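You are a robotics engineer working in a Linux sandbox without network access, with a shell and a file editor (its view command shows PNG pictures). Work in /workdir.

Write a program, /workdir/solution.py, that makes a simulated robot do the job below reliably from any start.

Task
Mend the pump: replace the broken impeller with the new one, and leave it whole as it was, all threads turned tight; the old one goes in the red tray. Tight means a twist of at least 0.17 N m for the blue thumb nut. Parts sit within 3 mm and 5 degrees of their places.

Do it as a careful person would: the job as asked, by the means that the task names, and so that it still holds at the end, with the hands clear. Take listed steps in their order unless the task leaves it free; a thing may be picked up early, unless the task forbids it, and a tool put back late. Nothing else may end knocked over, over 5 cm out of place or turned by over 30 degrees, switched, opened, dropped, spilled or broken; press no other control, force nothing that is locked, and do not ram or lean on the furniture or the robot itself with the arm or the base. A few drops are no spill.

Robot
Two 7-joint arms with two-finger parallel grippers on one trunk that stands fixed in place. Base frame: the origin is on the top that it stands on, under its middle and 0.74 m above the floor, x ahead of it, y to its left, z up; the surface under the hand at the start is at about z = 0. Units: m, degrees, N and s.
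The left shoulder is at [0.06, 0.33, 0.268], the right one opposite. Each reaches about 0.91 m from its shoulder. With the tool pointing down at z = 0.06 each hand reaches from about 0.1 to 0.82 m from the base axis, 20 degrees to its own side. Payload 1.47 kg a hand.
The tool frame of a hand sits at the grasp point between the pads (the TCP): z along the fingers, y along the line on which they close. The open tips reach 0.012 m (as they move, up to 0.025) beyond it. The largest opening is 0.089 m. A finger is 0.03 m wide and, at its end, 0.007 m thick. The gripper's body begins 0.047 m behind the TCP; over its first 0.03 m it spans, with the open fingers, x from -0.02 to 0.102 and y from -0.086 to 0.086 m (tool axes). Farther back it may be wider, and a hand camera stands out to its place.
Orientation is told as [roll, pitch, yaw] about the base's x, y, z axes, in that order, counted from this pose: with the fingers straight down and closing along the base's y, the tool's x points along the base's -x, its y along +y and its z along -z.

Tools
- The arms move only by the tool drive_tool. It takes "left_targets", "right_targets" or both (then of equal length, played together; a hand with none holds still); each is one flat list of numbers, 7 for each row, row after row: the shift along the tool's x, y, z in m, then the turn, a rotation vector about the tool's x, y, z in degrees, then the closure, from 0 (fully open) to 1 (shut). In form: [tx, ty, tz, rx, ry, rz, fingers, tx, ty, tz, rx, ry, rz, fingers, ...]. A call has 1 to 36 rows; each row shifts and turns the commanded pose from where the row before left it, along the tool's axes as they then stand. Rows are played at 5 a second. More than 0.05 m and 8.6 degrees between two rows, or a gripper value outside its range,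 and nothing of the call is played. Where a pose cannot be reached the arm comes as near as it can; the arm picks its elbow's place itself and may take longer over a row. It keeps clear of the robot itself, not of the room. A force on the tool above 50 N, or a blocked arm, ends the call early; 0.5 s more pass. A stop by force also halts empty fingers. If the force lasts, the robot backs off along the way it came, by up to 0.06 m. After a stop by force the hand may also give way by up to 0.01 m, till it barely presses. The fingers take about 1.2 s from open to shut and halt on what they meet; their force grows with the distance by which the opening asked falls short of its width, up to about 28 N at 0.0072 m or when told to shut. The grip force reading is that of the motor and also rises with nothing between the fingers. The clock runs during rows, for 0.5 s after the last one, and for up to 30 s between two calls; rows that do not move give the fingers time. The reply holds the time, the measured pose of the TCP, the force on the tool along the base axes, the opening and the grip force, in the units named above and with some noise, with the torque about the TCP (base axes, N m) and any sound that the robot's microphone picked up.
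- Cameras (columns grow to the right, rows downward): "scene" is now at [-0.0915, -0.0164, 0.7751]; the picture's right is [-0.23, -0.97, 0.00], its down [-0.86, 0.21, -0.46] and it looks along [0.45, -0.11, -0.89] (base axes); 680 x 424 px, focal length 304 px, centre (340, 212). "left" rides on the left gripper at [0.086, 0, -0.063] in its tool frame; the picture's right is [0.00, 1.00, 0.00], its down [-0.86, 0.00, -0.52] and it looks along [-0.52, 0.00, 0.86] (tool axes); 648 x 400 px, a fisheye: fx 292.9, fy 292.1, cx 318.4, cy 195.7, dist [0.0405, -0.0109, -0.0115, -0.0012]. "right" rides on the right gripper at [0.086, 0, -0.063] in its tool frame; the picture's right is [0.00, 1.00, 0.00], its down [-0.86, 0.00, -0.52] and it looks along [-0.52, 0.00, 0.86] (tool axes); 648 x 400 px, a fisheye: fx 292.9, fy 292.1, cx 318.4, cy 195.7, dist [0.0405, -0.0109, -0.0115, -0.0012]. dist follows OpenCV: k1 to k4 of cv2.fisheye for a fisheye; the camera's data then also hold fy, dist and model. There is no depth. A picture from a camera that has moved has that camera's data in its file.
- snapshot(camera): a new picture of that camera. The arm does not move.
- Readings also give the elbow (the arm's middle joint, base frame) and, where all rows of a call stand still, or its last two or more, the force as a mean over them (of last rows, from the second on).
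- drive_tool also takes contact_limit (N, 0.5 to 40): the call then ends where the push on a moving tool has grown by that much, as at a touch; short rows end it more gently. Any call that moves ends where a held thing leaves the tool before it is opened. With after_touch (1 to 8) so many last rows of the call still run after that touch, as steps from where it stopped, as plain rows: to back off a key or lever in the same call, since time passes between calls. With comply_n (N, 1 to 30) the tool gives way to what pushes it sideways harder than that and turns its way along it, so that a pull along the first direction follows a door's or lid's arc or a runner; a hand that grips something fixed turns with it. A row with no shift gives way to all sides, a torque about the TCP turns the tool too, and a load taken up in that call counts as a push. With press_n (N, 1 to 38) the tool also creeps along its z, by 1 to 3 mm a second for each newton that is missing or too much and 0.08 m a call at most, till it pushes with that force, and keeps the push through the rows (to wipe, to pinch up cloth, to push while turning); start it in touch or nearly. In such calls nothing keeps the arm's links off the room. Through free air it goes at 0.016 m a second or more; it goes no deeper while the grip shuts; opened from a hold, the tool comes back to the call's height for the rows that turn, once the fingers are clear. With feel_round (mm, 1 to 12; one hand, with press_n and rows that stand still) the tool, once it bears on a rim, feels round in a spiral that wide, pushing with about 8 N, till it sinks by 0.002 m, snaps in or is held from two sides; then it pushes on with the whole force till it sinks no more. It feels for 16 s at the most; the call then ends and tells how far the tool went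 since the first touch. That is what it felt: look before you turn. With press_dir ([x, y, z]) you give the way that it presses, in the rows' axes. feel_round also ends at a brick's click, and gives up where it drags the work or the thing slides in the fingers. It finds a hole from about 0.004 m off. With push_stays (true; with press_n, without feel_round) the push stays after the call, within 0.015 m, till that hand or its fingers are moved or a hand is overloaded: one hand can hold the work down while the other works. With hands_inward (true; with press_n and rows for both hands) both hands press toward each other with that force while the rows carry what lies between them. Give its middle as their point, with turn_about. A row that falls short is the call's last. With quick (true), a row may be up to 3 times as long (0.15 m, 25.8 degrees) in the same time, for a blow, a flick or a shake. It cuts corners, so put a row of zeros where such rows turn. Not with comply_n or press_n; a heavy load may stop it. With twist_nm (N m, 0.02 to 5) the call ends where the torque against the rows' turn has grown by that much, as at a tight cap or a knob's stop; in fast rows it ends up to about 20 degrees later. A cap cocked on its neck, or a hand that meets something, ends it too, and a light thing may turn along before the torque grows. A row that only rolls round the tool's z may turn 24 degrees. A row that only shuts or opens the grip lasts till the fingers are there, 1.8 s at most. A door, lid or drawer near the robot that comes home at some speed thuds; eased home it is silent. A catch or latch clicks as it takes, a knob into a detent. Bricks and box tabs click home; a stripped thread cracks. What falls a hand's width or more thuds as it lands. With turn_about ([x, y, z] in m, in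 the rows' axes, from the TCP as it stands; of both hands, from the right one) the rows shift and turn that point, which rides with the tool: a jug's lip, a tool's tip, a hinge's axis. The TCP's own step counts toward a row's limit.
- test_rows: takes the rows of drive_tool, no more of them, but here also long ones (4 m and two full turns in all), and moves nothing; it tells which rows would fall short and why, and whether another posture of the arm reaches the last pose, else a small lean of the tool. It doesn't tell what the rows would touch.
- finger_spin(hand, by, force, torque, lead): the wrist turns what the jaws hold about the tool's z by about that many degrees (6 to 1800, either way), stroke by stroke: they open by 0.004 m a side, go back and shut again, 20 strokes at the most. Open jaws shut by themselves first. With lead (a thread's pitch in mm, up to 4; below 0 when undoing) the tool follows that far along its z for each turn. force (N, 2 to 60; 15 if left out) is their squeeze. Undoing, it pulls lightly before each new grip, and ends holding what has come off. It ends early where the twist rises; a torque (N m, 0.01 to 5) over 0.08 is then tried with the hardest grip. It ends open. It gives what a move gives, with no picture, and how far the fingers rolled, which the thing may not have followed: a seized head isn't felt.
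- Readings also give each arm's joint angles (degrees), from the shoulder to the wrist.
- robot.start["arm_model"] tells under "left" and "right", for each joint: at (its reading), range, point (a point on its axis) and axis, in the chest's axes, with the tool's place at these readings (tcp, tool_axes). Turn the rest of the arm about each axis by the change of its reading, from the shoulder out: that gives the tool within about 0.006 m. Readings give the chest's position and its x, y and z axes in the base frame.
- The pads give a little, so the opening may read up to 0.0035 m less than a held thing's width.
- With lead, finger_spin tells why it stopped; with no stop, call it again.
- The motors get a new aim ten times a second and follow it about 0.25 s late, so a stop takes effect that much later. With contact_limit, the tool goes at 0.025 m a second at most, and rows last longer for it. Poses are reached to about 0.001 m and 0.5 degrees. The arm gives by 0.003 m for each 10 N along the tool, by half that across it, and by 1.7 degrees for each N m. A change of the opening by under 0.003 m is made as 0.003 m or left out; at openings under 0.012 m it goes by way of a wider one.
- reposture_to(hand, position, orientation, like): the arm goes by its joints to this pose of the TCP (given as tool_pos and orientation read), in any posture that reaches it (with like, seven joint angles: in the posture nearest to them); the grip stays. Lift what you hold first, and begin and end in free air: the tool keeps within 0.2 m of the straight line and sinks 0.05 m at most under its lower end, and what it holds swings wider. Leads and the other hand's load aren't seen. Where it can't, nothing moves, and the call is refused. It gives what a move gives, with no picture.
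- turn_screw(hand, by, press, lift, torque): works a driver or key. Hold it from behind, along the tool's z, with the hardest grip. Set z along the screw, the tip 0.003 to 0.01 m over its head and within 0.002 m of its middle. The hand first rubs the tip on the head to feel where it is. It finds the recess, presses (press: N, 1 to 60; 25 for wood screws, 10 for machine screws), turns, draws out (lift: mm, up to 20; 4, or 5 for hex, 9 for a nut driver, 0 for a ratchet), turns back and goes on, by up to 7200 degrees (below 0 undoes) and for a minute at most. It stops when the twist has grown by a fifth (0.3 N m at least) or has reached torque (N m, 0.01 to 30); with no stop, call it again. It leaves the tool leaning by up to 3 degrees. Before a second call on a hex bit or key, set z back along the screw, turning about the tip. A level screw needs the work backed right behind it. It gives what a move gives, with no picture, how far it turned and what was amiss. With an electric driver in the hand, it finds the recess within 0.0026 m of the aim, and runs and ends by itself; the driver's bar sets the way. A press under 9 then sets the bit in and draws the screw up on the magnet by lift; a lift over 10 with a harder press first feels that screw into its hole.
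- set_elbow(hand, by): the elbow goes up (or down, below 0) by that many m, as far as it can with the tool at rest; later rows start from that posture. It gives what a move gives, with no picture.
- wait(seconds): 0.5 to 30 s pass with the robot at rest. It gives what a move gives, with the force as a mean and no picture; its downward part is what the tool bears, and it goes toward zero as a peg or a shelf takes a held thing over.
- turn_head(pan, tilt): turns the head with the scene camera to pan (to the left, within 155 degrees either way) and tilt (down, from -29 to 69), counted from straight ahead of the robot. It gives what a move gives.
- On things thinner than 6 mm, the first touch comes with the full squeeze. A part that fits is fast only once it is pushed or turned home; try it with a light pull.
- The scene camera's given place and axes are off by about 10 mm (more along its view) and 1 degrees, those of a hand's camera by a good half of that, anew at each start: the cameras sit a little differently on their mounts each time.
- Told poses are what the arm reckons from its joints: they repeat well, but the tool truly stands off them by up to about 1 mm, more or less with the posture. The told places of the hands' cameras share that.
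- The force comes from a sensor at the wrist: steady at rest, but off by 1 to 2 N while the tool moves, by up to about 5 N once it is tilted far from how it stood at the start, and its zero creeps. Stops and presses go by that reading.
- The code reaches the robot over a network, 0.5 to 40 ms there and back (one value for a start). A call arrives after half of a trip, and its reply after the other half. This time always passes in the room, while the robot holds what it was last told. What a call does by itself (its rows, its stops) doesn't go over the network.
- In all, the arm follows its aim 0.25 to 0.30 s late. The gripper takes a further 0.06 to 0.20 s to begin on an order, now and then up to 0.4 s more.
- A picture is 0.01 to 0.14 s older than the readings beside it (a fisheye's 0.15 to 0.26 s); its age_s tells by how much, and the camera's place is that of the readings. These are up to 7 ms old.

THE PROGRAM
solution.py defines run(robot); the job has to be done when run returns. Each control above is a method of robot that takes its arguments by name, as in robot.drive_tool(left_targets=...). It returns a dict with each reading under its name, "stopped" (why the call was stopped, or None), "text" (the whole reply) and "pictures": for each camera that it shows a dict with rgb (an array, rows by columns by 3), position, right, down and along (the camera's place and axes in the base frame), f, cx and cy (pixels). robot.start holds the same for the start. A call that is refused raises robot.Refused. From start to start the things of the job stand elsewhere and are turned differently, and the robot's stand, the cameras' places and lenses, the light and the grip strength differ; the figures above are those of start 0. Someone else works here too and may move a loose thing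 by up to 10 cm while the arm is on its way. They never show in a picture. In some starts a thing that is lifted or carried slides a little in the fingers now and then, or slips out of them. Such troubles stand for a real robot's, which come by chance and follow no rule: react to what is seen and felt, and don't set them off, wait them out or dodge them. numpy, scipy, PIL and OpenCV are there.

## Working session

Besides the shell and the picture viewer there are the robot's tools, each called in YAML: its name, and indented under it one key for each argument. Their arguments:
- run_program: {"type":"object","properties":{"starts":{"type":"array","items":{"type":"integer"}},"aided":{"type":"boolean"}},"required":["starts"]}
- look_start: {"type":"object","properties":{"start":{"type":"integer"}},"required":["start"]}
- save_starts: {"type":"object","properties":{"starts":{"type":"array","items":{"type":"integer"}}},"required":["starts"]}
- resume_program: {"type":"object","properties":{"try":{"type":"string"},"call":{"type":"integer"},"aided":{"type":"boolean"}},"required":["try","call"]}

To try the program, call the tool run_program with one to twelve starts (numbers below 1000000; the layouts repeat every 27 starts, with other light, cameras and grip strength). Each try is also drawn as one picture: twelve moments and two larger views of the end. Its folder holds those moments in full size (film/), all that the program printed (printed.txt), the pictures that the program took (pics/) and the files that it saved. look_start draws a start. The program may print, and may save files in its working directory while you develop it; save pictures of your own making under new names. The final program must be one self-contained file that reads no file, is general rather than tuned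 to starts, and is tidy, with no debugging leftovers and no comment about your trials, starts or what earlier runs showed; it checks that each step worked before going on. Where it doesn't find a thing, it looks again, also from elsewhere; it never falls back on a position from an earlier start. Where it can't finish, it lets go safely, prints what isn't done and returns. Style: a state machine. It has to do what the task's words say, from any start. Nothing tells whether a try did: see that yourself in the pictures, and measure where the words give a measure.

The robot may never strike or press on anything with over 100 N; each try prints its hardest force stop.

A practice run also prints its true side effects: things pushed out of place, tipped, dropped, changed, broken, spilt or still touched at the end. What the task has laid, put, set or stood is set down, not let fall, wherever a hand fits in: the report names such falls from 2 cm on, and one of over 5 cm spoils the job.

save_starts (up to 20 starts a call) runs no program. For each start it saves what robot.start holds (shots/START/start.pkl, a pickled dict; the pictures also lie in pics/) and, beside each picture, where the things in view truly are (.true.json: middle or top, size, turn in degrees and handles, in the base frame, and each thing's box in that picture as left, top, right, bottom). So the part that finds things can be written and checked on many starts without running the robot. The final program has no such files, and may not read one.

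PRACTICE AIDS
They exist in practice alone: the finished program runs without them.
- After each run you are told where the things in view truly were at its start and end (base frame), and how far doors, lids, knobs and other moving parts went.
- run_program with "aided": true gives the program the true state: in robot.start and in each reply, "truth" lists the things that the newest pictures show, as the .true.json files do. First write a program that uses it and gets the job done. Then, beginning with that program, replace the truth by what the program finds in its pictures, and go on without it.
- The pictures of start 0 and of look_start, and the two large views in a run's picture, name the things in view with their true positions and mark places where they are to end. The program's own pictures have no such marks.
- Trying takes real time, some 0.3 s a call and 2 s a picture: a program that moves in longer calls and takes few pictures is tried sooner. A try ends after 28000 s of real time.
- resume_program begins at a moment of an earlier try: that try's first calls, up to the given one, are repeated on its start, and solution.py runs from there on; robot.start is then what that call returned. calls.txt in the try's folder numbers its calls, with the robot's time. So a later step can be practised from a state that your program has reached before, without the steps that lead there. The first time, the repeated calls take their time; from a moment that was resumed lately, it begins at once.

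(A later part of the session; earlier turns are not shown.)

```bash
cd /workdir; cat src/40_hand.py; sed -n 1,200p src/50_mechanic.py
```

```text
# ---------------------------------------------------------------- the arm

SHOULDER_JOINT = SHOULDER + 0.268 * UP
WIDEST = 0.089
SQUEEZE = 0.008  # by how much the opening asked falls short of a part's width, for the full grip


class Trouble(Exception):
    """A step has not worked out."""


def outward(point):
    return bearing(point - SHOULDER)


def wrist_angle(tool):
    """The last joint's angle: zero where the camera points away from the shoulder."""
    return wrap(outward(tool[:3, 3]) - heading_of(tool))


def arm_line(tool):
    """From the shoulder joint to the wrist joint."""
    ahead = np.cross(tool[:3, 2], unit(outward(tool[:3, 3]) + 90))
    return tool[:3, 3] - 0.247 * tool[:3, 2] - 0.076 * ahead - SHOULDER_JOINT


def arm_points(tool, opening):
    """Points on the hand, and on the forearm as it stands with the elbow up."""
    line, upper, lower = arm_line(tool), 0.298, 0.351
    span = np.linalg.norm(line)
    slope = math.acos(min((span ** 2 + lower ** 2 - upper ** 2) / (2 * span * lower), 1)) - math.asin(line[2] / span)
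    forearm = frame(SHOULDER_JOINT + line) @ spin(bearing(-line)) @ frame(axes=rotation([0, -math.degrees(slope), 0]))
    return np.vstack([put(tool, hand_points(opening)), put(forearm, FOREARM)])


def upright_tool(point, wrist):
    return tool_pose(point, outward(point) - wrist)


def leg(start, end, step=0.045, turn=8.0, roll=None):
    """Poses along a straight line, rolling the way that keeps the wrist within its range."""
    if roll is None:
        roll = wrap(outward(end[:3, 3]) - outward(start[:3, 3])) + wrist_angle(start) - wrist_angle(end)
    shift, lean = end[:3, 3] - start[:3, 3], lean_of(end) - lean_of(start)
    count = math.ceil(max(np.linalg.norm(shift) / step, (abs(roll) + np.linalg.norm(lean)) / turn, 1) - 1e-6)
    return [tool_pose(start[:3, 3] + share * shift, heading_of(start) + share * roll, lean_of(start) + share * lean)
            for share in np.arange(1, count + 1) / count]


def course(start, end):
    """Like a leg, but bent round the arms' bases and the mast."""
    poses = leg(start, end, step=0.03)
    for post in map(frame, POSTS):
        berth = min(0.19, apart(start, post), apart(end, post))
        for pose in poses:
            pose[:2, 3] = post[:2, 3] + (pose - post)[:2, 3] * max(1, berth / apart(pose, post))
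    return [start, *poses]


def difference(start, end):
    """The step from one pose to another, in millimetres and degrees."""
    step = inverse(start) @ end
    return np.array([*step[:3, 3] * 1000, *rotation_vector(step)])


def on_line(poses, pose):
    """The pose that lies nearest to the given one on a path of like steps."""
    near = min(poses, key=lambda other: np.linalg.norm(difference(other, pose)))
    step = difference(poses[-2], poses[-1])
    rest = step * (difference(near, pose) @ step) / (step @ step + 1e-9)
    return near @ frame(rest[:3] / 1000, rotation(rest[3:]))


class Hand:
    """One arm, with the pose and the opening that it was last told."""

    def __init__(self, robot, side):
        self.robot, self.side, self.reply = robot, side, robot.start
        self.aim, self.opening = self.pose, WIDEST
        self.adrift = False  # whether feeling round has shifted the commanded pose, which shows at the next move

    def read(self, name):
        return self.reply[f"{self.side}_{name}"]

    @property
    def pose(self):
        axes = Rotation.from_euler("xyz", self.read("orientation"), degrees=True).as_matrix()
        return tool_pose(self.read("tool_pos"), 180, rotation_vector(axes))

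    @property
    def gap(self):
        return self.read("finger_gap")

    @property
    def wrung(self):
        """How far the upper arm is turned about itself; this creeps up as the arm picks its own elbow."""
        return abs(self.read("joint angles")[2])

    def rows(self, poses):
        """The rows for the poses, and where they end. Rows count in tenths of a millimetre, so the rest is carried on."""
        numbers, aim = [], self.aim
        for pose in poses:
            step = inverse(aim) @ pose
            row = np.round([*step[:3, 3], *rotation_vector(step), np.clip(1 - self.opening / WIDEST, 0, 1)], 4)
            numbers, aim = numbers + row.tolist(), aim @ twist(row[:6])
        return {f"{self.side}_targets": numbers}, aim

    def play(self, poses, opening=None, **limit):
        """Drives through the poses; tells whether the force or twist given as a limit ended that early."""
        self.opening = self.opening if opening is None else opening
        for first in range(0, len(poses), 36):
            batch, start = poses[first:first + 36], self.aim
            rows, end = self.rows(batch)
            self.reply = self.robot.drive_tool(**rows, **limit)
            self.aim, stopped = end, self.reply["stopped"]
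            if stopped and "as far along as the tool got" in stopped:
                self.aim = on_line([start, *batch], self.pose)
            elif stopped or (self.adrift and np.linalg.norm(difference(start, end)) > 1):
                self.aim, self.adrift = self.pose, False
            elif np.linalg.norm(difference(end, self.pose)) > 8:
                self.back_out([start, *batch])
                stopped = "the arm falls short of its aim"
            if stopped and limit and "asked" in stopped:
                return True
            if stopped:
                raise Trouble(stopped)
        return False

    def back_out(self, poses):
        """Goes back a little along the way that it came, from where the arm could go no farther."""
        self.aim = self.pose
        reached = np.argmin([np.linalg.norm(difference(pose, self.aim)) for pose in poses])
        rows, _ = self.rows(self.path([poses[max(reached - 2, 0)]]))
        self.reply = self.robot.drive_tool(**rows)
        self.aim = self.pose

    def path(self, goals, **pace):
        poses = [self.aim]
        for goal in goals:
            poses += leg(poses[-1], goal, **pace)
        return poses[1:]

    def move(self, *goals):
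        self.play(self.path(goals))

    def touch(self, goal, force=5.0, step=0.002):
        """Moves slowly toward the goal; tells whether something was met on the way."""
        return self.play(self.path([goal], step=step), contact_limit=force)

    def set_fingers(self, opening):
        self.play([self.aim], opening)

    def rest(self):
        """Lets the arm come to rest. Rows only add up steps, so the readings correct the idea of where they have led."""
        self.reply = self.robot.wait(seconds=0.5)
        self.aim = self.aim @ twist(0.5 * difference(self.aim, self.pose) * (0.001, 0.001, 0.001, 1, 1, 1))

    def feel_round(self):
        """Presses down and feels round for the hole."""
        rows, _ = self.rows([self.aim] * 3)
        self.reply = self.robot.drive_tool(**rows, press_n=10, feel_round=4, press_dir=(-self.aim[2, :3]).tolist())
        self.aim, self.adrift = self.pose, not self.reply["stopped"]
        if "left the tool" in (self.reply["stopped"] or ""):
            raise Trouble(self.reply["stopped"])

    def reaches(self, *goals):
        rows, _ = self.rows(self.path(goals, step=0.15, turn=45))
        return "every row is in reach" in self.robot.test_rows(**rows)["text"]

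    def raise_elbow(self):
        if self.wrung > 40:
            self.reply = self.robot.set_elbow(hand=self.side, by=0.3)

    def reposture(self, goal, like):
        angles = Rotation.from_matrix(goal[:3, :3] @ tool_pose((0, 0, 0), 180)[:3, :3].T).as_euler("xyz", degrees=True)
        self.reply = self.robot.reposture_to(hand=self.side, position=goal[:3, 3].tolist(),
                                             orientation=angles.tolist(), like=like)
        self.aim = self.pose


# ---------------------------------------------------------------- looking, fetching and setting down

CLEARANCE = 0.015
HOVER = 0.05
LOOKOUTS = [tool_pose((0.36, -0.38, 0.36), 0), tool_pose((0.36, -0.14, 0.36), 0), tool_pose((0.30, 0.06, 0.36), 40)]
CALIBRATION = [(-120, 0.04, 0.2), (-60, -0.05, 0.17), (0, 0.05, 0.2), (0, -0.05, 0.17),
               (60, 0.05, 0.17), (120, -0.04, 0.2), (120, 0.04, 0.17)]  # wrist angle, sideways, height
IN_HAND = (0.0004, 0.0006, 0.004, 0.3, 3, 4)


def strain(tool):
    """How awkward a pose is for the arm."""
    wrist, span = abs(wrist_angle(tool)), np.linalg.norm(arm_line(tool))
    if wrist > 152 or span > 0.645:
        return math.inf
    return (wrist / 120) ** 4 + np.linalg.norm(lean_of(tool)) / 4 + 120 * max(0.15 - span, span - 0.61, 0)


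class Mechanic:
    """What the right hand can do with the things on the bench."""

    def __init__(self, robot, bench):
        self.robot, self.bench, self.hand = robot, bench, Hand(robot, "right")
        self.camera = Camera(robot.start["pictures"]["right"], self.hand.pose)
        self.load, self.grip = None, None  # the part in the fingers, and how they have taken it
        self.hold = None  # its pose in the tool's frame
        self.rounds = itertools.cycle([((0, 0, 0), 0), ((-0.07, 0, 0), -45), ((-0.03, -0.05, 0), 45)])

    # -------- moving

    def route(self, goal, relief):
        """Straight up, across at no more height than is needed, and straight down."""
        def height(tool):
            load = [put(tool @ self.hold, self.load.points)] if self.load else []
            points = np.vstack([arm_points(tool, self.hand.opening), *load])
            return tool[2, 3] + max(relief.rise_needed(points, 0.02) + CLEARANCE, 0)

        poses = course(self.hand.aim, goal)
        needed = ndimage.maximum_filter([height(pose) for pose in poses], 3)
        heights = np.minimum(np.maximum.accumulate(needed), np.maximum.accumulate(needed[::-1])[::-1])
        return [at_height(pose, z) for pose, z in zip(poses, heights)]

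    def travel(self, goal):
        self.hand.move(*self.route(goal, self.bench.relief()), goal)
        self.hand.raise_elbow()

    def choose(self, options, opening, extra_cost=lambda tool: 0, relief=None):
        """The best of some tool poses: with room round it, easy on the wrist, and in reach."""
        relief, ranked = relief or self.bench.relief(), []
        for tool in options:
            room = relief.room(arm_points(tool, opening))
            roll = abs(wrist_angle(tool) - wrist_angle(self.hand.aim))
            cost = strain(tool) + extra_cost(tool) + roll / 180 + 0.02 / (max(room, 0) + 0.005)
            if room >= 0 and cost < math.inf:
                ranked.append((cost, tool))
        for _, tool in sorted(ranked, key=lambda option: option[0])[:30]:
            across = self.route(tool, relief)
            if self.hand.reaches(*across[:-1:3], across[-1], tool):
                return tool
        return None

    def descend(self, tool):
        """Lowers the open fingers with care; tells whether they have got there."""
        return not self.hand.touch(tool, step=0.005) or self.hand.aim[2, 3] < tool[2, 3] + 0.002

    # -------- looking

    def look(self):
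        self.hand.rest()
        picture = self.robot.snapshot(camera="right")["pictures"]["right"]
        view = View(self.camera, picture, self.hand.pose, self.hand.gap)
        if self.bench.pump is not None:
            self.bench.clutter = carve(self.bench.clutter, [view])
        return view

    def blindness(self, tool, points, part):
        """The share of the points that other things than the part would hide from the camera."""
        eye = (tool @ self.camera.mount)[:3, 3]
        return np.mean(nearest(self.bench.screens(part), eye, points - eye) < 1)

    def look_at(self, point, heights, unlike=None, part=None):
        """A picture from above the point, if there is a way to take one; `unlike` is a heading to keep away from."""
        points = put(part.pose, part.marks) if part else point[None]

        def drawback(tool):
            return 20 * apart(tool, frame(point)) + 6 * self.blindness(tool, points, part)

        headings = range(0, 360, 15)
        if unlike is not None:
            headings = [heading for heading in headings if 55 < abs(wrap(heading - unlike)) < 125]
        for height in heights:
            tools = [tool_pose(point + height * UP + ahead * unit(heading), heading)
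                     for heading in headings for ahead in (0, 0.04)]
            tool = self.choose(tools, self.hand.opening, drawback)
            if tool is not None:
                self.travel(tool)
                return [self.look()]
        return []

    def look_round(self):
        """Pictures of the whole table, from other places than the last time."""
        views, (shift, roll) = [], next(self.rounds)
        for lookout in LOOKOUTS:
            self.travel(frame(shift) @ lookout @ spin(roll))
            views.append(self.look())
        return views

    def measure_pump(self, guess, views):
        """Pictures from all round the pump give its pose and the camera's true mounting together."""
        centre, away = at_height(guess, 0)[:3, 3], outward(guess[:3, 3])
        self.travel(tool_pose(centre + 0.34 * UP, away))
        views = [*views, self.look()]
        for wrist, sideways, height in CALIBRATION:
            tool = tool_pose(centre + sideways * unit(away - wrist + 90) + height * UP, away - wrist)
            if self.hand.reaches(tool):
                self.hand.move(tool)
                views.append(self.look())
        knobs = [solid for stud in STUDS for solid in placed(KNOB, raised(stud, BOSS_TOP))]
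        leeway, mount = (0.02, 0.02, 0, 0, 0, 8), (0.006, 0.006, 0.006, 0.8, 0.8, 0.8)
        pose, _ = fit(knobs[::2], guess, views, leeway, spans=(45, 30, 15, 8), mount_leeway=mount, match=View.match_knobs)
        pose, support = fit(PLATE + HOUSING + knobs, pose, views, leeway, mount_leeway=mount)
        if support < SURE:
            raise Trouble("the pump does not look as it should")
        return pose, views

    def recognise(self, part, views):
        """Whether the part is where it is thought to be; if so, its pose is made exact."""
        leeway = STANDING if tilt(part.pose) < 1 else LYING
        pose, score = part.refine(part.pose, views, leeway, self.bench.screens(part))
        if score > SURE:
            part.pose = pose
        return score > SURE

    def spot(self, part, views):
        """Whether the pictures show the part anywhere; if so, that is its pose."""
        pose, score = self.bench.locate(part, views)
        if score > SURE:
            part.seen_at(pose)
        return score > SURE

    def search(self, part):
        """Looks for a part where it was last seen, then round that place, and then all over the table."""
        part.place, views = ASTRAY, []
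        centre = at_height(self.bench.pump if part.pose is None else part.pose, 0)[:3, 3]
        for point in [centre, centre] + [centre + 0.12 * unit(angle) for angle in range(0, 360, 90)]:
            views += self.look_at(point, (0.22, 0.3), heading_of(views[-1].tool) if len(views) == 1 else None)
            if len(views) > 1 and self.spot(part, views):
                return
        if not self.spot(part, views + self.look_round()):
            raise Trouble(f"the {part.name} is not to be found")

    def measure_hold(self, view):
        """Finds how the load now sits in the fingers; tells whether the picture shows it there."""
        pose = view.tool @ self.hold
        about = tool_pose(put(pose, self.grip.centre * UP), heading_of(view.tool))
        pose, score = self.load.refine(pose, [view], IN_HAND, self.bench.screens(), about)
        if score > 0.5:
            self.hold = inverse(view.tool) @ pose
        return score > 0.5

    # -------- fetching

    def grasp(self, part, grip):
        self.hand.set_fingers(grip.width - SQUEEZE)
        if not -0.004 < self.hand.gap - grip.width < 0.003:
            raise Trouble(f"the fingers have not closed on the {part.name}")

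    def take(self, part, grip):
        """Counts a grasped part as the load; the jaws have drawn it to their middle."""
        self.load, self.grip, self.hold, part.place = part, grip, inverse(self.hand.pose) @ part.pose, HAND
        self.hold[1, 3] -= put(self.hold, grip.centre * UP)[1]

    def plan_grip(self, part):
        """Opens the fingers for the best grip that there is room for; gives it, and the tool's pose in the part's frame."""
        def drawback(tool):
            relative = inverse(part.pose) @ tool
            if relative[2, 0] < -0.55:
                return math.inf  # with the part upright, the camera would meet the table
            later = (180 - tilt(relative)) / 2 + (strain(part.seat @ relative) if part.period == 360 else 0)
            return later + 6 * self.blindness(tool, put(part.pose, part.marks), part)

        grips = [part.rescue] if part.tumbled else part.grips
        for overhang, grip, slack in itertools.product((OVERHANG, 0), grips, (0.016, 0.008)):
            tool = self.choose(part.grip_poses(grip), grip.width + slack, drawback, self.bench.relief(part, overhang))
            if tool is not None:
                self.hand.set_fingers(grip.width + slack)
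                return grip, inverse(part.pose) @ tool
        part.place = ASTRAY  # a closer look may show more room
        raise Trouble(f"there is no room to take hold of the {part.name}")

    def approach(self, part, relative):
        """Brings the open fingers round a loose part, looking on the way; tells whether it is still there."""
        tool = part.pose @ relative
        views = self.look_at(at_height(part.pose, tool[2, 3])[:3, 3], (HOVER, 0.1, 0.16), heading_of(tool), part)
        views = [view for view in views if part.shows_in(view, part.pose, self.bench.screens(part))]
        if views and not self.recognise(part, views):
            return False
        self.travel(raised(part.pose @ relative, HOVER))
```

```bash
cd /workdir; sed -n 201,400p src/50_mechanic.py; cat src/55_threads.py
```

```text
        if not self.recognise(part, views + [self.look()]):
            return False
        measured = part.pose
        self.hand.move(raised(measured @ relative, HOVER))
        there = self.descend(measured @ relative) and self.recognise(part, [self.look()])
        there, part.pose = there and apart(part.pose, measured) < 0.0025, measured
        return there

    def pick_up(self, part):
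        grip, relative = self.plan_grip(part)
        if part.place == SEAT:
            self.travel(raised(part.pose @ relative, 0.03))
            if not self.descend(part.pose @ relative):
                raise Trouble(f"something is in the way of the {part.name}")
        elif not self.approach(part, relative):
            part.place = ASTRAY
            raise Trouble(f"the {part.name} is not where it was seen")
        self.grasp(part, grip)
        self.take(part, grip)
        self.lift()

    def lift(self):
        """Draws the load straight up, till it is clear of any pins."""
        part, start = self.load, self.hand.aim
        rise = max(self.bench.relief().rise_needed(put(start @ self.hold, part.points), 0) + 0.002, 0.008)
        if self.hand.touch(raised(start, rise), force=12, step=0.004):
            self.hand.move(start)
            self.release(ASTRAY)
            raise Trouble(f"the {part.name} does not come off")

    # -------- setting down

    def release(self, place):
        part = self.load
        part.pose, part.place, self.load = self.hand.pose @ self.hold, place, None
        self.hand.set_fingers(self.grip.width + 0.012)
        self.hand.move(raised(self.hand.aim, 0.035))

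    def confirm(self, part):
        """Sees how a part that was let go has come to rest."""
        if part.tumbled or not self.recognise(part, [self.look()]):
            self.search(part)

    def landed(self, tool, level):
        """The tool at the height where the load, or else a finger, meets the level."""
        tips = put(tool, surface(fingers(self.grip.width + 0.012)) + 0.001 * UP)
        return raised(tool, level - min(self.load.bottom(tool @ self.hold), tips[:, 2].min()))

    def landings(self, spot, level):
        """Tool poses that set the load down over the spot."""
        tools = []
        for pitch in range(-64, 25, 8):
            tool = pitched_tool((0, 0, 0), 0, pitch)
            tool = self.landed(frame(-put(tool @ self.hold, self.load.middle)) @ tool, level)
            tools += [frame((*spot[:2], 0)) @ spin(heading) @ tool for heading in range(0, 360, 15)]
        return tools

    def set_down(self, level):
        """Lowers the load and lets go, if it comes to bear on the level; tells whether it has."""
        part, landing = self.load, self.landed(self.hand.aim, level)
        met = self.hand.touch(raised(landing, -0.008), force=3.5, step=0.003)
        if not met or self.hand.aim[2, 3] > landing[2, 3] + 0.007:
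            return False
        pose = self.hand.pose @ self.hold
        self.release(LOOSE)
        if not part.tumbled:
            part.pose = part.resting(put(pose, part.middle), level, bearing(pose[:, 0]))
        return True

    def park(self):
        """Sets the load down on a bare spot, as nearly upright as the arm can turn it."""
        part = self.load
        for spot in self.bench.parking(part, self.hand.aim[:3, 3]):
            tool = self.choose(self.landings(spot, 0), self.grip.width + 0.012, lambda tool: tilt(tool @ self.hold))
            if tool is not None:
                self.travel(raised(tool, 0.02))
                view = self.look()
                if view.is_bare(spot, part.radius + 0.01, placed(part.shape + part.trim, view.tool @ self.hold)):
                    self.measure_hold(view)
                    if self.set_down(0):
                        return self.confirm(part)
                    self.bench.distrust(spot, part.radius)
                    raise Trouble(f"the {part.name} finds no footing")
        raise Trouble(f"there is no room to set the {part.name} down")

    def lay_in_tray(self):
        part, tray = self.load, self.bench.tray
        tools = [tool for along in (0, 0.025, -0.025) for tool in self.landings(put(tray.pose, (along, 0, 0)), TRAY_FLOOR)]
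        tool = self.choose(tools, self.grip.width + 0.012,
                           lambda tool: 20 * apart(tool @ self.hold, tray.pose) + tilt(tool @ self.hold) / 10)
        if tool is None:
            raise Trouble("the tray is out of reach")
        self.travel(raised(tool, 0.04))
        if tray.likeness(tray.pose, [self.look()], self.bench.screens(tray)) < 0.7:
            tray.place = ASTRAY
            raise Trouble("the tray is not where it was seen")
        if not self.set_down(TRAY_FLOOR):
            raise Trouble(f"the {part.name} finds no footing in the tray")
        if not self.bench.shows_in_tray(part, self.look()):
            self.search(part)
        if not self.bench.is_in_tray(put(part.pose, part.middle)):
            raise Trouble(f"the {part.name} has not stayed in the tray")
        part.place = SCRAPPED

    def insert(self, seat, entry):
        """Lowers the load over the pins, which it meets `entry` above the seat; gives the pose that it has come to."""
        part, hand = self.load, self.hand
        tool = self.choose([seat @ spin(yaw) @ inverse(self.hold) for yaw in range(0, 360, part.period or 15)],
                           self.grip.width + 0.012)
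        if tool is None:
            raise Trouble(f"the {part.name} cannot be brought to its seat")
        seat = tool @ self.hold
        self.travel(raised(tool, entry + CLEARANCE))
        for _ in range(3):
            if not self.measure_hold(self.look()):
                raise Trouble(f"the {part.name} does not sit well in the fingers")
            tool = seat @ inverse(self.hold)
            home = tool[2, 3]
            hand.move(raised(tool, entry + 0.008))
            hand.touch(raised(tool, -0.002), force=4)
            if hand.pose[2, 3] > home + entry - 0.003:
                hand.feel_round()
            if home + 0.0015 < hand.pose[2, 3] < home + entry - 0.002:
                hand.touch(at_height(hand.pose, home - 0.002), force=12)
            if hand.pose[2, 3] < home + 0.002:
                return seat
            self.lift()
            hand.move(at_height(hand.aim, home + entry + CLEARANCE))
        raise Trouble(f"the {part.name} does not go onto its seat")

    def fit_on_pins(self, pin_top, rest=0.0):
        """Puts the load on its pins, where it comes to rest that far above its seat, and sees that it has."""
        part = self.load
        seat = self.insert(raised(part.seat, rest), pin_top - rest)
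        self.release(LOOSE)
        part.pose = seat
        self.confirm(part)
        if not part.sits_at(seat):
            raise Trouble(f"the {part.name} does not sit in its place")
        part.pose, part.place = seat, SEAT

    # -------- after trouble

    def free_hand(self):
        """Sets down what the fingers still hold, and opens them."""
        self.hand.rest()
        if self.load and self.hand.gap > self.grip.width - 0.004:
            self.lift()
            self.park()
        elif self.load:
            self.load.pose, self.load.place, self.load = self.hand.pose @ self.hold, ASTRAY, None
        if self.hand.opening < self.hand.gap - 0.002:
            self.hand.set_fingers(min(self.hand.gap + 0.012, WIDEST))

    def take_stock(self):
        """Looks over the table; what is not seen where it was is astray."""
        views = self.look_round()
        for part in self.bench.parts:
            if part.place == LOOSE and not self.recognise(part, views):
                part.place = ASTRAY


# ---------------------------------------------------------------- the threads

SWEEPS = [(-144, 144), (-144, 96), (-96, 144), (-96, 96), (-144, 48), (-48, 144), (-48, 48)]  # of the wrist angle
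NUT_OPENING = 0.034
SNUG, TIGHT, FIRM = 0.1, 0.17, 0.26  # N m: where a nut bears, what the task asks, and what is aimed at


class Spanner:
    """Turns one thumb nut on its stud, stroke by stroke. A growing wrist angle tightens it."""

    def __init__(self, mechanic, nut):
        self.mechanic, self.hand, self.nut = mechanic, mechanic.hand, nut
        self.low, self.high = next((sweep for sweep in SWEEPS if self.has_room(*sweep)), (0, 0))
        if self.low == self.high:
            raise Trouble("there is no room to turn the nut")
        self.strokes = range(math.ceil(2 * 360 * THREAD / PITCH / (self.high - self.low)))
        self.idle_force, self.idle_torque = 0.0, 0.0  # what the wrist reads with open fingers

    @property
    def height(self):
        return self.nut.pose[2, 3] - self.nut.seat[2, 3]

    def tool(self, wrist, height):
        """The grip on the nut at some height above its seat, with the finger tips well clear of the housing."""
        tips = max(height + KNURL.centre - DEPTH, 0.0035)
        return upright_tool(put(self.nut.seat, (tips + finger_reach(KNURL.width)) * UP), wrist)

    def has_room(self, low, high):
        tools, relief = [self.tool(wrist, 0) for wrist in range(low, high + 1, 24)], self.mechanic.bench.relief()
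        return (all(relief.rise_needed(put(tool, surface(WRIST, 0.02)), 0.01) < 0 for tool in tools)
                and self.hand.reaches(raised(tools[0], 0.05), *tools[::2], tools[-1]))

    def take_hold(self, wrist):
        """Opens the fingers, rolls to the wrist angle and grips the nut."""
        start, end = self.tool(wrist_angle(self.hand.aim), self.height), self.tool(wrist, self.height)
        if apart(self.hand.aim, start) > 0.003 or self.hand.aim[2, 3] > start[2, 3] + 0.012:
            self.hand.set_fingers(NUT_OPENING + 0.006)
            self.mechanic.travel(raised(end, 0.03))
            if not self.mechanic.descend(end):
                raise Trouble("something is in the way of the nut")
        else:
            self.hand.play([self.hand.aim] + leg(self.hand.aim, start) + leg(start, end, turn=24), NUT_OPENING)
        self.idle_force, self.idle_torque = self.hand.read("force")[2], self.hand.read("ft_torque")[2]
        self.mechanic.grasp(self.nut, KNURL)

    def turn(self, wrist, **limit):
        """Rolls to the wrist angle, following the thread; tells whether the twist rose to the limit."""
        start, before = self.hand.aim, wrist_angle(self.hand.aim)
        end = raised(start @ spin(wrist - before), PITCH * (before - wrist) / 360)
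        stopped = self.hand.play(leg(start, end, turn=24), **limit)
        sunk = PITCH * (wrist_angle(self.hand.aim) - before) / 360
        self.nut.pose = raised(self.nut.seat, np.clip(self.height - sunk, 0, THREAD))
        return stopped

    def unscrew(self):
        """Ends holding the nut, once a light pull shows that it has left the thread."""
        for _ in self.strokes:
            self.take_hold(self.high)
            self.turn(self.low)
            if self.height > THREAD - PITCH / 2 and self.comes_away():
                self.mechanic.take(self.nut, KNURL)
                return self.mechanic.lift()
        raise Trouble("the nut does not come off its thread")

    def comes_away(self):
        hold = inverse(self.hand.pose) @ self.nut.pose
        self.hand.play([raised(self.hand.aim, 0.003)] * 3)
        free = self.hand.read("force")[2] - self.idle_force > -2.5
        if free:
            self.nut.pose = self.hand.pose @ hold
        return free

    def run_down(self):
        """Turns the nut until it meets resistance; tells whether that is where it should bear on the housing."""
        for _ in self.strokes:
            self.take_hold(self.low)
            if self.turn(self.high, twist_nm=SNUG):
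                return self.height < 0.0015
        return False

    def tighten(self):
        """Turns on by small steps and gives the greatest twist that the nut has withstood."""
        self.take_hold(self.low)
        greatest = 0.0
        for wrist in range(self.low + 5, self.high, 5):
            self.turn(wrist)
            greatest = max(greatest, self.hand.read("ft_torque")[2] - self.idle_torque)
            if greatest >= FIRM:
                break
        return greatest

    def let_go(self):
        self.hand.set_fingers(NUT_OPENING + 0.006)
        self.hand.move(raised(self.hand.aim, 0.035))
```

```bash
cd /workdir; cat src/60_job.py src/90_debug.py src/95_exp.py; cat tmp/t7.py tmp/ed.py tmp/lg.sh tmp/sm.sh tmp/sc.sh
```

```text
# ---------------------------------------------------------------- the job

PATIENCE = 12  # how often a state may be entered
# A tool pose and joint angles for each arm: the left out of the way, the right ready for work.
LEFT_REST = tool_pose((0.26, 0.30, 0.52), 205), [55, -42, -18, 98, -14, 122, -120]
RIGHT_REST = tool_pose((0.39, 0, 0.38), 45), [45, 0, 0, 88, 0, 88, 0]  # with the upper arm upright


class State(enum.Enum):
    READY_ARMS = "getting the arms ready"
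    UNWIND = "unwinding the arm"
    SURVEY = "finding the pump"
    SEARCH = "looking for a part"
    SET_RIGHT = "standing a fallen part up"
    REMOVE_NUT = "taking a nut off"
    REMOVE_HOUSING = "taking the housing off"
    SCRAP_OLD = "putting the old impeller in the tray"
    FIT_NEW = "fitting the new impeller"
    FIT_HOUSING = "putting the housing back"
    PLACE_NUT = "putting a nut on its stud"
    RUN_DOWN = "screwing a nut down"
    TIGHTEN = "tightening a nut"
    INSPECT = "looking the work over"
    RECOVER = "recovering"
    FINISH = "finishing"


class Job:
    """The state machine. Each state does one piece of work and checks it; what is left to do decides the next."""

    def __init__(self, robot):
        self.robot, self.bench = robot, Bench()
        self.mechanic = Mechanic(robot, self.bench)
        self.hand = self.mechanic.hand
        self.tight, self.inspected = set(), False

    def run(self, state=State.READY_ARMS):
        visits = collections.Counter()
        while state is not State.FINISH and visits[state] < PATIENCE:
            visits[state] += state is not State.UNWIND
            try:
                getattr(self, state.name.lower())()
                state = self.next_state(state)
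            except (Trouble, self.robot.Refused) as trouble:
                print(f"While {state.value}: {trouble}")
                state = State.RECOVER
        self.finish()

    def next_state(self, last):
        bench = self.bench
        opening = bench.new.place != SEAT
        due = {State.UNWIND: self.hand.wrung > 65 and last is not State.UNWIND,
               State.SURVEY: bench.pump is None,
               State.SEARCH: bench.lying(ASTRAY),
               State.SET_RIGHT: bench.fallen(),
               State.REMOVE_NUT: (opening or bench.housing.place != SEAT) and self.nuts(SEAT),
               State.REMOVE_HOUSING: opening and bench.housing.place == SEAT,
               State.SCRAP_OLD: bench.old.place != SCRAPPED,
               State.FIT_NEW: opening,
               State.FIT_HOUSING: bench.housing.place != SEAT,
               State.RUN_DOWN: self.raised_nuts(),
               State.PLACE_NUT: self.nuts(LOOSE),
               State.TIGHTEN: len(self.tight) < len(bench.nuts),
               State.INSPECT: not self.inspected}
        return next((state for state in due if due[state]), State.FINISH)

    def nuts(self, place):
        return [nut for nut in self.bench.nuts if nut.place == place]

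    def raised_nuts(self):
        return [nut for nut in self.nuts(SEAT) if nut.pose[2, 3] > nut.seat[2, 3] + 0.003]

    # -------- the states

    def ready_arms(self):
        left, right = Hand(self.robot, "left"), self.hand
        left.play(leg(left.aim, at_height(left.aim, 0.45), roll=0), opening=0.02)
        left.reposture(*LEFT_REST)
        right.play(leg(right.aim, at_height(right.aim, 0.4), roll=0))
        right.reposture(*RIGHT_REST)

    def unwind(self):
        self.mechanic.travel(RIGHT_REST[0])
        for _ in range(3):
            if self.hand.wrung > 30:
                with contextlib.suppress(self.robot.Refused):
                    self.hand.reposture(*RIGHT_REST)

    def survey(self):
        mechanic, bench = self.mechanic, self.bench
        views = mechanic.look_round()
        mechanic.camera.learn_table(views)
        guess = find_pump(views)
        if guess is None:
            raise Trouble("the pump is not to be found")
        pose, views = mechanic.measure_pump(guess, views)
        bench.place_pump(pose)
        bench.clutter = carve(bench.clutter, views)
        bench.account_for(bench.solids())
        for part in bench.lying(ASTRAY):
            mechanic.spot(part, views)
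            bench.account_for(part.solids)

    def search(self):
        part = self.bench.lying(ASTRAY)[0]
        self.mechanic.search(part)
        self.bench.account_for(part.solids)

    def set_right(self):
        self.mechanic.pick_up(self.bench.fallen()[0])
        self.mechanic.park()

    def remove_nut(self):
        Spanner(self.mechanic, self.nuts(SEAT)[0]).unscrew()
        self.mechanic.park()

    def remove_housing(self):
        self.mechanic.pick_up(self.bench.housing)
        self.mechanic.park()

    def scrap_old(self):
        self.mechanic.pick_up(self.bench.old)
        self.mechanic.lay_in_tray()

    def fit_new(self):
        self.mechanic.pick_up(self.bench.new)
        if self.mechanic.grip is HUB:  # too short a hold to go far with: it is only to get it out of a tight spot
            self.mechanic.park()
        else:
            self.mechanic.fit_on_pins(SHAFT_TOP)

    def fit_housing(self):
        self.mechanic.pick_up(self.bench.housing)
        self.mechanic.fit_on_pins(STUD_TOP)

    def place_nut(self):
        self.mechanic.pick_up(self.nuts(LOOSE)[0])
        self.mechanic.fit_on_pins(STUD_TOP - BOSS_TOP, rest=THREAD)

    def run_down(self):
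        nut = self.raised_nuts()[0]
        spanner = Spanner(self.mechanic, nut)
        if not spanner.run_down():
            spanner.unscrew()
            raise Trouble("the nut does not run down its thread")
        nut.pose = nut.seat
        spanner.let_go()

    def tighten(self):
        nut = next(nut for nut in self.bench.nuts if nut not in self.tight)
        spanner = Spanner(self.mechanic, nut)
        twist_held = spanner.tighten()
        spanner.let_go()
        if twist_held < 1.2 * TIGHT:
            raise Trouble("the nut is not tight yet")
        self.tight.add(nut)

    def inspect(self):
        mechanic, bench = self.mechanic, self.bench
        views = mechanic.look_at(bench.tray.pose[:3, 3], (0.15, 0.22, 0.3), part=bench.tray) or mechanic.look_round()
        if not any(bench.shows_in_tray(bench.old, view) for view in views):
            bench.old.place = bench.tray.place = ASTRAY
            raise Trouble("the old impeller is not to be seen in the tray")
        views = mechanic.look_at(bench.pump[:3, 3], (0.12, 0.2))
        views += mechanic.look_at(bench.pump[:3, 3], (0.12, 0.2), unlike=heading_of(self.hand.aim))
        for part in (bench.housing, *bench.nuts):
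            if not (views and mechanic.recognise(part, views) and part.sits_at(part.seat)):
                raise Trouble(f"the {part.name} does not sit in its place")
            part.pose = part.seat
        self.inspected = True

    def recover(self):
        self.mechanic.free_hand()
        self.mechanic.take_stock()

    def finish(self):
        """Empties the hand, takes it out of the way, and tells what is not done."""
        mechanic, bench, hand = self.mechanic, self.bench, self.hand
        mishaps = contextlib.suppress(Trouble, self.robot.Refused)
        with mishaps:
            mechanic.free_hand()
        if mechanic.load:
            with mishaps:
                hand.touch(at_height(hand.aim, 0.0), force=3.5, step=0.005)
            with mishaps:
                mechanic.release(LOOSE)
        with mishaps:
            mechanic.travel(LOOKOUTS[1])
        wanted = {part: SCRAPPED if part is bench.old else SEAT for part in bench.parts if part is not bench.tray}
        undone = [f"{part.name} {part.place}, not {place}" for part, place in wanted.items() if part.place != place]
        undone += ["nut not tightened" for nut in bench.nuts if nut not in self.tight]
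        print("Not done: " + "; ".join(undone) + "." if undone else "The pump is mended.")


def run(robot):
    Job(robot).run()


# ================= DEV ONLY
import pickle, re, time, traceback, os
np.set_printoptions(precision=2, suppress=True, linewidth=250)
_log = open('log.txt', 'w'); _pics = []; _S = dict(t=0, truth={}, n=0, n0=0)
def L(*a):
    print(f"{_S['t']:6.1f}", *a, file=_log, flush=True)
def _mm(p): return np.round(np.asarray(p)[:3, 3] * 1000, 1).tolist() if np.ndim(p) == 2 else np.round(np.asarray(p) * 1000, 1).tolist()
def _P(p): return 'none' if p is None else f"{_mm(p)} yaw{bearing(p[:, 0]):.1f} tilt{tilt(p):.1f}"
def _T(p): return f"{_mm(p)} w{wrist_angle(p):.0f} lean{np.round(lean_of(p)[:2], 1).tolist()}"
class Spy:
    def __init__(s, r): s.r = r; s.start = r.start; s.Refused = r.Refused; s.n = _S['n0']
    def __getattr__(s, name):
        def call(**k):
            s.n += 1
            rep = getattr(s.r, name)(**k)
            _S['t'] = rep.get('time', _S['t']) or _S['t']; _S['n'] = s.n
            if name == 'snapshot':
                _S['pic'] = rep['pictures'].get('right'); _S['truth'] = rep.get('truth')
            elif name == 'test_rows':
                if 'every row is in reach' not in rep['text']: L('   test_rows', rep['text'][:110].replace('\n', ' '))
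            elif name != 'wait':
                o = {a: b for a, b in k.items() if 'targets' not in a and a not in ('position', 'orientation', 'like')}
                L(f"   #{s.n} {name[:5]}", len(k.get('right_targets', [])) // 7, o or '', _mm(rep['right_tool_pos']), rep['right_orientation'], 'F', rep['right_force'], 'Tz', rep['right_ft_torque'][2], 'gap', rep['right_finger_gap'], 'J', [round(rep['right_joint angles'][i]) for i in (2, 4, 6)], (rep['stopped'] or '')[:150], [l for l in rep['text'].split('\n') if 'sound' in l.lower()] or '')
                extra = [l for l in rep['text'].split('\n') if l.strip() and not re.match(r'(time|left_|right_|chest |head pan|truth|right joints|left joints|stops so far)', l)]
                if extra and not rep['stopped'] and name != 'set_elbow': L('      TEXT', ' | '.join(extra)[:400])
            return rep
        return call
def _wrap(cls, name, show):
    f = getattr(cls, name)
    def g(self, *a, **k):
        try: r = f(self, *a, **k)
        except Trouble as e:
            if cls is Job: L(f'!! {name}:', str(e)[:110])
            raise
        t = show(self, a, r)
        if t is not None: L(name, t)
        return r
    setattr(cls, name, g)
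def _truth(part, pose):
    t = _S['truth']
    if not t or pose is None: return ''
    t = t['things'] if isinstance(t, dict) else t
    key = {'nut': 'blue thumb nut', 'housing': 'pump housing', 'old impeller': 'broken impeller', 'new impeller': 'new impeller', 'tray': 'red tray'}[part.name]
    c = [o for o in t if o['name'] == key and 'centre' in o]
    if not c: return 'truth none'
    mid = put(pose, (-0.003 if key == 'pump housing' else 0, 0, part.height / 2))
    o = min(c, key=lambda o: np.linalg.norm(mid - o['centre']))
    return f"err{_mm(mid - o['centre'])} tt{o['tilt']} ty{o['yaw']:.0f}"
def _look(s, a, v):
    _pics.append(dict(pic=_S['pic'], tool=v.tool, gap=s.hand.gap, truth=_S['truth'], t=_S['t'], n=_S['n'], mount=s.camera.mount.copy(), table=s.camera.table, hold=s.hold if s.load else None, load=s.load and s.load.name,
                      pump=s.bench.pump, parts=[(p.pose, p.place) for p in s.bench.parts], clutter=s.bench.clutter.astype(np.float16)))
    return f'{len(_pics) - 1} {_T(v.tool)}'
_refine = Part.refine
def _ref(s, *a, **k):
    r = _S['fit'] = _refine(s, *a, **k); return r
Part.refine = _ref
_wrap(Mechanic, 'look', _look)
_wrap(Mechanic, 'choose', lambda s, a, r: 'none' if r is None else _T(r))
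_wrap(Mechanic, 'measure_pump', lambda s, a, r: _P(r[0]))
_wrap(Mechanic, 'measure_hold', lambda s, a, r: f"{s.load.name} {_S['fit'][1]:.2f} {_mm(s.hold)} tilt{tilt(s.hand.pose @ s.hold):.1f} yaw{bearing(s.hold[:, 0]):.1f} {_truth(s.load, s.hand.pose @ s.hold)}")
_wrap(Mechanic, 'recognise', lambda s, a, r: f"{a[0].name} n{len(a[1])} {_S['fit'][1]:.2f} {_P(_S['fit'][0])} {_truth(a[0], _S['fit'][0])}")
_wrap(Bench, 'locate', lambda s, a, r: f"{a[0].name} n{len(a[1])} {r[1]:.2f} {_P(r[0])} {_truth(a[0], r[0])}")
_wrap(View, 'is_bare', lambda s, a, r: None if r else 'NO')
_wrap(Mechanic, 'take', lambda s, a, r: f"{a[0].name} {_mm(s.hold)}")
_wrap(Mechanic, 'release', lambda s, a, r: a[0])
_wrap(Mechanic, 'insert', lambda s, a, r: 'ok')
_wrap(Spanner, 'tighten', lambda s, a, r: f'twist {r:.2f}')
_wrap(Spanner, 'run_down', lambda s, a, r: f'{r} height {s.height * 1000:.1f} sweep {s.low} {s.high}')
_states = []
def _plain(o): return {k: v for k, v in vars(o).items() if isinstance(v, (np.ndarray, float, int, str, bool, type(None)))}
def _trans(s, a, r):
    m = s.mechanic
    _states.append(pickle.dumps(dict(t=_S['t'], state=r.name, cam=_plain(m.camera), bench=_plain(s.bench), parts=[_plain(p) for p in s.bench.parts], hand=_plain(s.hand), n=_S['n'], tight=[s.bench.nuts.index(n) for n in s.tight])))
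    return f"-> {r.name} call {_S['n']}"
_wrap(Job, 'next_state', _trans)
for _st in State: _wrap(Job, _st.name.lower(), lambda s, a, r: None)
def _restore(robot):
    best = None
    for f in open('/workdir/resume.txt').read().split():
        for b in pickle.load(open(f'/workdir/runs/{f}/states.pkl', 'rb')):
            d = pickle.loads(b); miss = abs(d['t'] - robot.start['time']) + 100 * np.linalg.norm(d['hand']['aim'][:3, 3] - robot.start['right_tool_pos'])
            if best is None or miss < best[0]: best = (miss, d)
    d = best[1]; print('resumed', d['state'], round(best[0], 2)); _S['n0'] = d['n'] + 1
    robot.start['pictures'] = robot.snapshot(camera='right')['pictures']
    job = Job(Spy(robot)); m = job.mechanic
    for o, v in [(m.camera, d['cam']), (job.bench, d['bench']), (job.hand, d['hand'])]: vars(o).update(v)
    for p, v in zip(job.bench.parts, d['parts']): vars(p).update({k: v[k] for k in ('pose', 'place', 'seat')})
    job.tight = {job.bench.nuts[i] for i in d['tight']}
    return job, State[d['state']]
def run(robot):
    try:
        job, state = _restore(robot) if robot.start['time'] > 1 else (Job(Spy(robot)), State.READY_ARMS)
        globals().get('_experiment', lambda job, state: job.run(state))(job, state)
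    except Exception:
        L(traceback.format_exc()); print('EXC at', _S['t'], traceback.format_exc()[-110:])
    print('end', _S['t'])
    pickle.dump(_pics, open('log.pkl', 'wb')); pickle.dump(_states, open('states.pkl', 'wb'))


def _settle(job, state=State.RECOVER):
    visits = collections.Counter()
    while state in (State.RECOVER, State.UNWIND, State.SEARCH, State.SET_RIGHT):
        visits[state] += 1
        if visits[state] > 6: return False
        try:
            getattr(job, state.name.lower())(); state = job.next_state(state)
        except (Trouble, job.robot.Refused) as t:
            state = State.RECOVER
    return True


def _drop(job, rng, height):
    m, b, h = job.mechanic, job.bench, job.hand
    part = m.load
    spot = next(b.parking(part, h.aim[:3, 3]))
    tools = [pitched_tool(spot + (height + 0.03) * UP, hd, rng.choice([-24, -16, -8, 8, 16])) for hd in range(0, 360, 30)]
    m.travel(m.choose(tools, 0.06))
    h.set_fingers(m.grip.width + 0.02)
    part.pose, part.place, m.load = h.pose @ m.hold, ASTRAY, None
    job.robot.wait(seconds=2)
    t0 = _S['t']; m.look(); tr = [o for o in _S['truth'] if 'centre' in o and o['name'] == {'nut': 'blue thumb nut', 'housing': 'pump housing'}.get(part.name, part.name) and o['centre'][2] < 0.07]
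    L('DROPPED', part.name, _mm(spot), [(o['centre'], o['tilt']) for o in tr])
    ok = _settle(job)
    L('RESCUE', part.name, ok, round(_S['t'] - t0), part.place, _P(part.pose), _truth(part, part.pose))
    return ok


def _experiment(job, state):
    m, b = job.mechanic, job.bench
    rng = np.random.default_rng(int(abs(job.hand.pose[1, 3]) * 1e5))
    job.ready_arms(); job.survey(); _settle(job, job.next_state(State.SURVEY))
    nut = b.nuts[0]
    Spanner(m, nut).unscrew()
    for part in (nut, nut, nut, b.new, b.new):
        for _ in range(3):
            try:
                if not m.load: m.pick_up(part)
                break
            except Trouble as t:
                L('!! pick', t); _settle(job)
        if not m.load or not _drop(job, rng, 0.085):
            part.place = SCRAPPED
            if part is not nut: break
    job.finish()
import sys,time; sys.path.insert(0,'tmp')
from dev import *
G=load(*ALL); globals().update({k:G[k] for k in ('tilt','bearing','put','STANDING','ASTRAY','SEAT','LOOSE','HAND','SCRAPPED')})
M={'seat':SEAT,'hand':HAND,'table':LOOSE,'tray':SCRAPPED,'astray':ASTRAY}
def W(run,k):
    b,V,log=world(run,k,G)
    for p in b.parts: p.place=M.get(p.place,p.place)
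    return b,V,log
def show(r): return 'none' if r[0] is None else f"{np.round(r[0][:3,3]*1000,1)} yaw {bearing(r[0][:,0]):.1f} tilt {tilt(r[0]):.1f} score {r[1]:.2f}"
if __name__=='__main__':
    b,V,log=W('020_start10',16); h=b.housing
    t=time.time(); r=h.refine(h.pose,[V[16]],STANDING,b.solids(h)); print(show(r),time.time()-t)
    h.place=ASTRAY
    for ks in ([16],[17,18],[17,18,19],[17,18,19,20]):
        t=time.time(); print(ks,show(b.locate(h,[V[k] for k in ks])),time.time()-t)
    for run in ('020_start3','020_start10'):
        b,V,log=W(run,12); o=b.old; o.place=LOOSE
        print('old',show(o.refine(o.pose,[V[12]],STANDING,b.solids(o))), [ (np.round(p,3),l) for p,l in b.leads(o,[V[12]],G['ON_TABLE'])])
    for run in ('020_start3','020_start10','020_start1','020_start21'):
        b,V,log=W(run,10); b.clutter=G['carve'](b.clutter,[V[k] for k in range(11)]); b.new.place=b.tray.place=ASTRAY
        for p in b.parts[:5]: p.place=SEAT; p.pose=p.seat
        b.account_for(b.solids())
        for p in (b.new,b.tray):
            t=time.time(); print(run,p.name,show(b.locate(p,[V[k] for k in range(11)])),round(time.time()-t,1))
def sub(p, *pairs):
    p='/workdir/src/'+p; s=open(p).read()
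    for a,b in pairs:
        assert s.count(a)==1,(p,a,s.count(a))
        s=s.replace(a,b)
    open(p,'w').write(s)
def cut(p, a, b, new):
    p='/workdir/src/'+p; s=open(p).read(); i=s.index(a); j=s.index(b,i) if b else len(s)
    open(p,'w').write(s[:i]+new+s[j:])
#!/bin/sh
# lg.sh run t0 t1 [grep pattern]
grep -v "TEXT right joints\|^  *File\|~~~\|\^^^" /workdir/runs/$1/log.txt | awk -v a=$2 -v b=$3 '$1+0>=a && $1+0<=b' | grep -E "${4:-.}" | sed -E "s/stopped in row ([0-9]*) \(right hand\): the (force on the tool changed by as much|twist|torque)?(.{0,30}).*/STOP\1 \3/; s/\{'contact_limit': /{c/; s/'twist_nm': /t/; s/ drive / d/; s/, /,/g; s/ +/ /g" | cut -c1-170
#!/bin/sh
# sm.sh NNN : short summary of all runs with that number
for d in /workdir/runs/$1_start*; do
  echo "== $(basename $d) $(tail -2 $d/printed.txt | tr '\n' ' ' | cut -c1-150)"
  grep -E '!!|Traceback' $d/log.txt | sed -E 's/stopped in row [0-9]+ \(right hand\): //; s/; the comm.*//' | cut -c1-110
  echo "   $(grep -E 'tighten twist|run_down (True|False)' $d/log.txt | sed -E 's/^ *[0-9.]+ //; s/tighten twist/T/; s/run_down True height/h/; s/ sweep -144 144//' | tr '\n' ' ')"
done
#!/bin/sh
# lowest scores per kind for runs matching prefix
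cat /workdir/runs/$1_start*/log.txt | grep -E " (recognise|measure_hold|locate) " | sed -E 's/ impeller//; s/ n[0-9]+ / /' | awk '{k=$2" "$3; a[k]=a[k]" "$4} END{for(k in a){n=split(a[k],v," "); cmd="sort -n | head -9 | tr \"\\n\" \" \""; printf "%s (%d): ", k, n; fflush(); for(i=1;i<=n;i++) print v[i] | cmd; close(cmd); print ""}}' | sort
```

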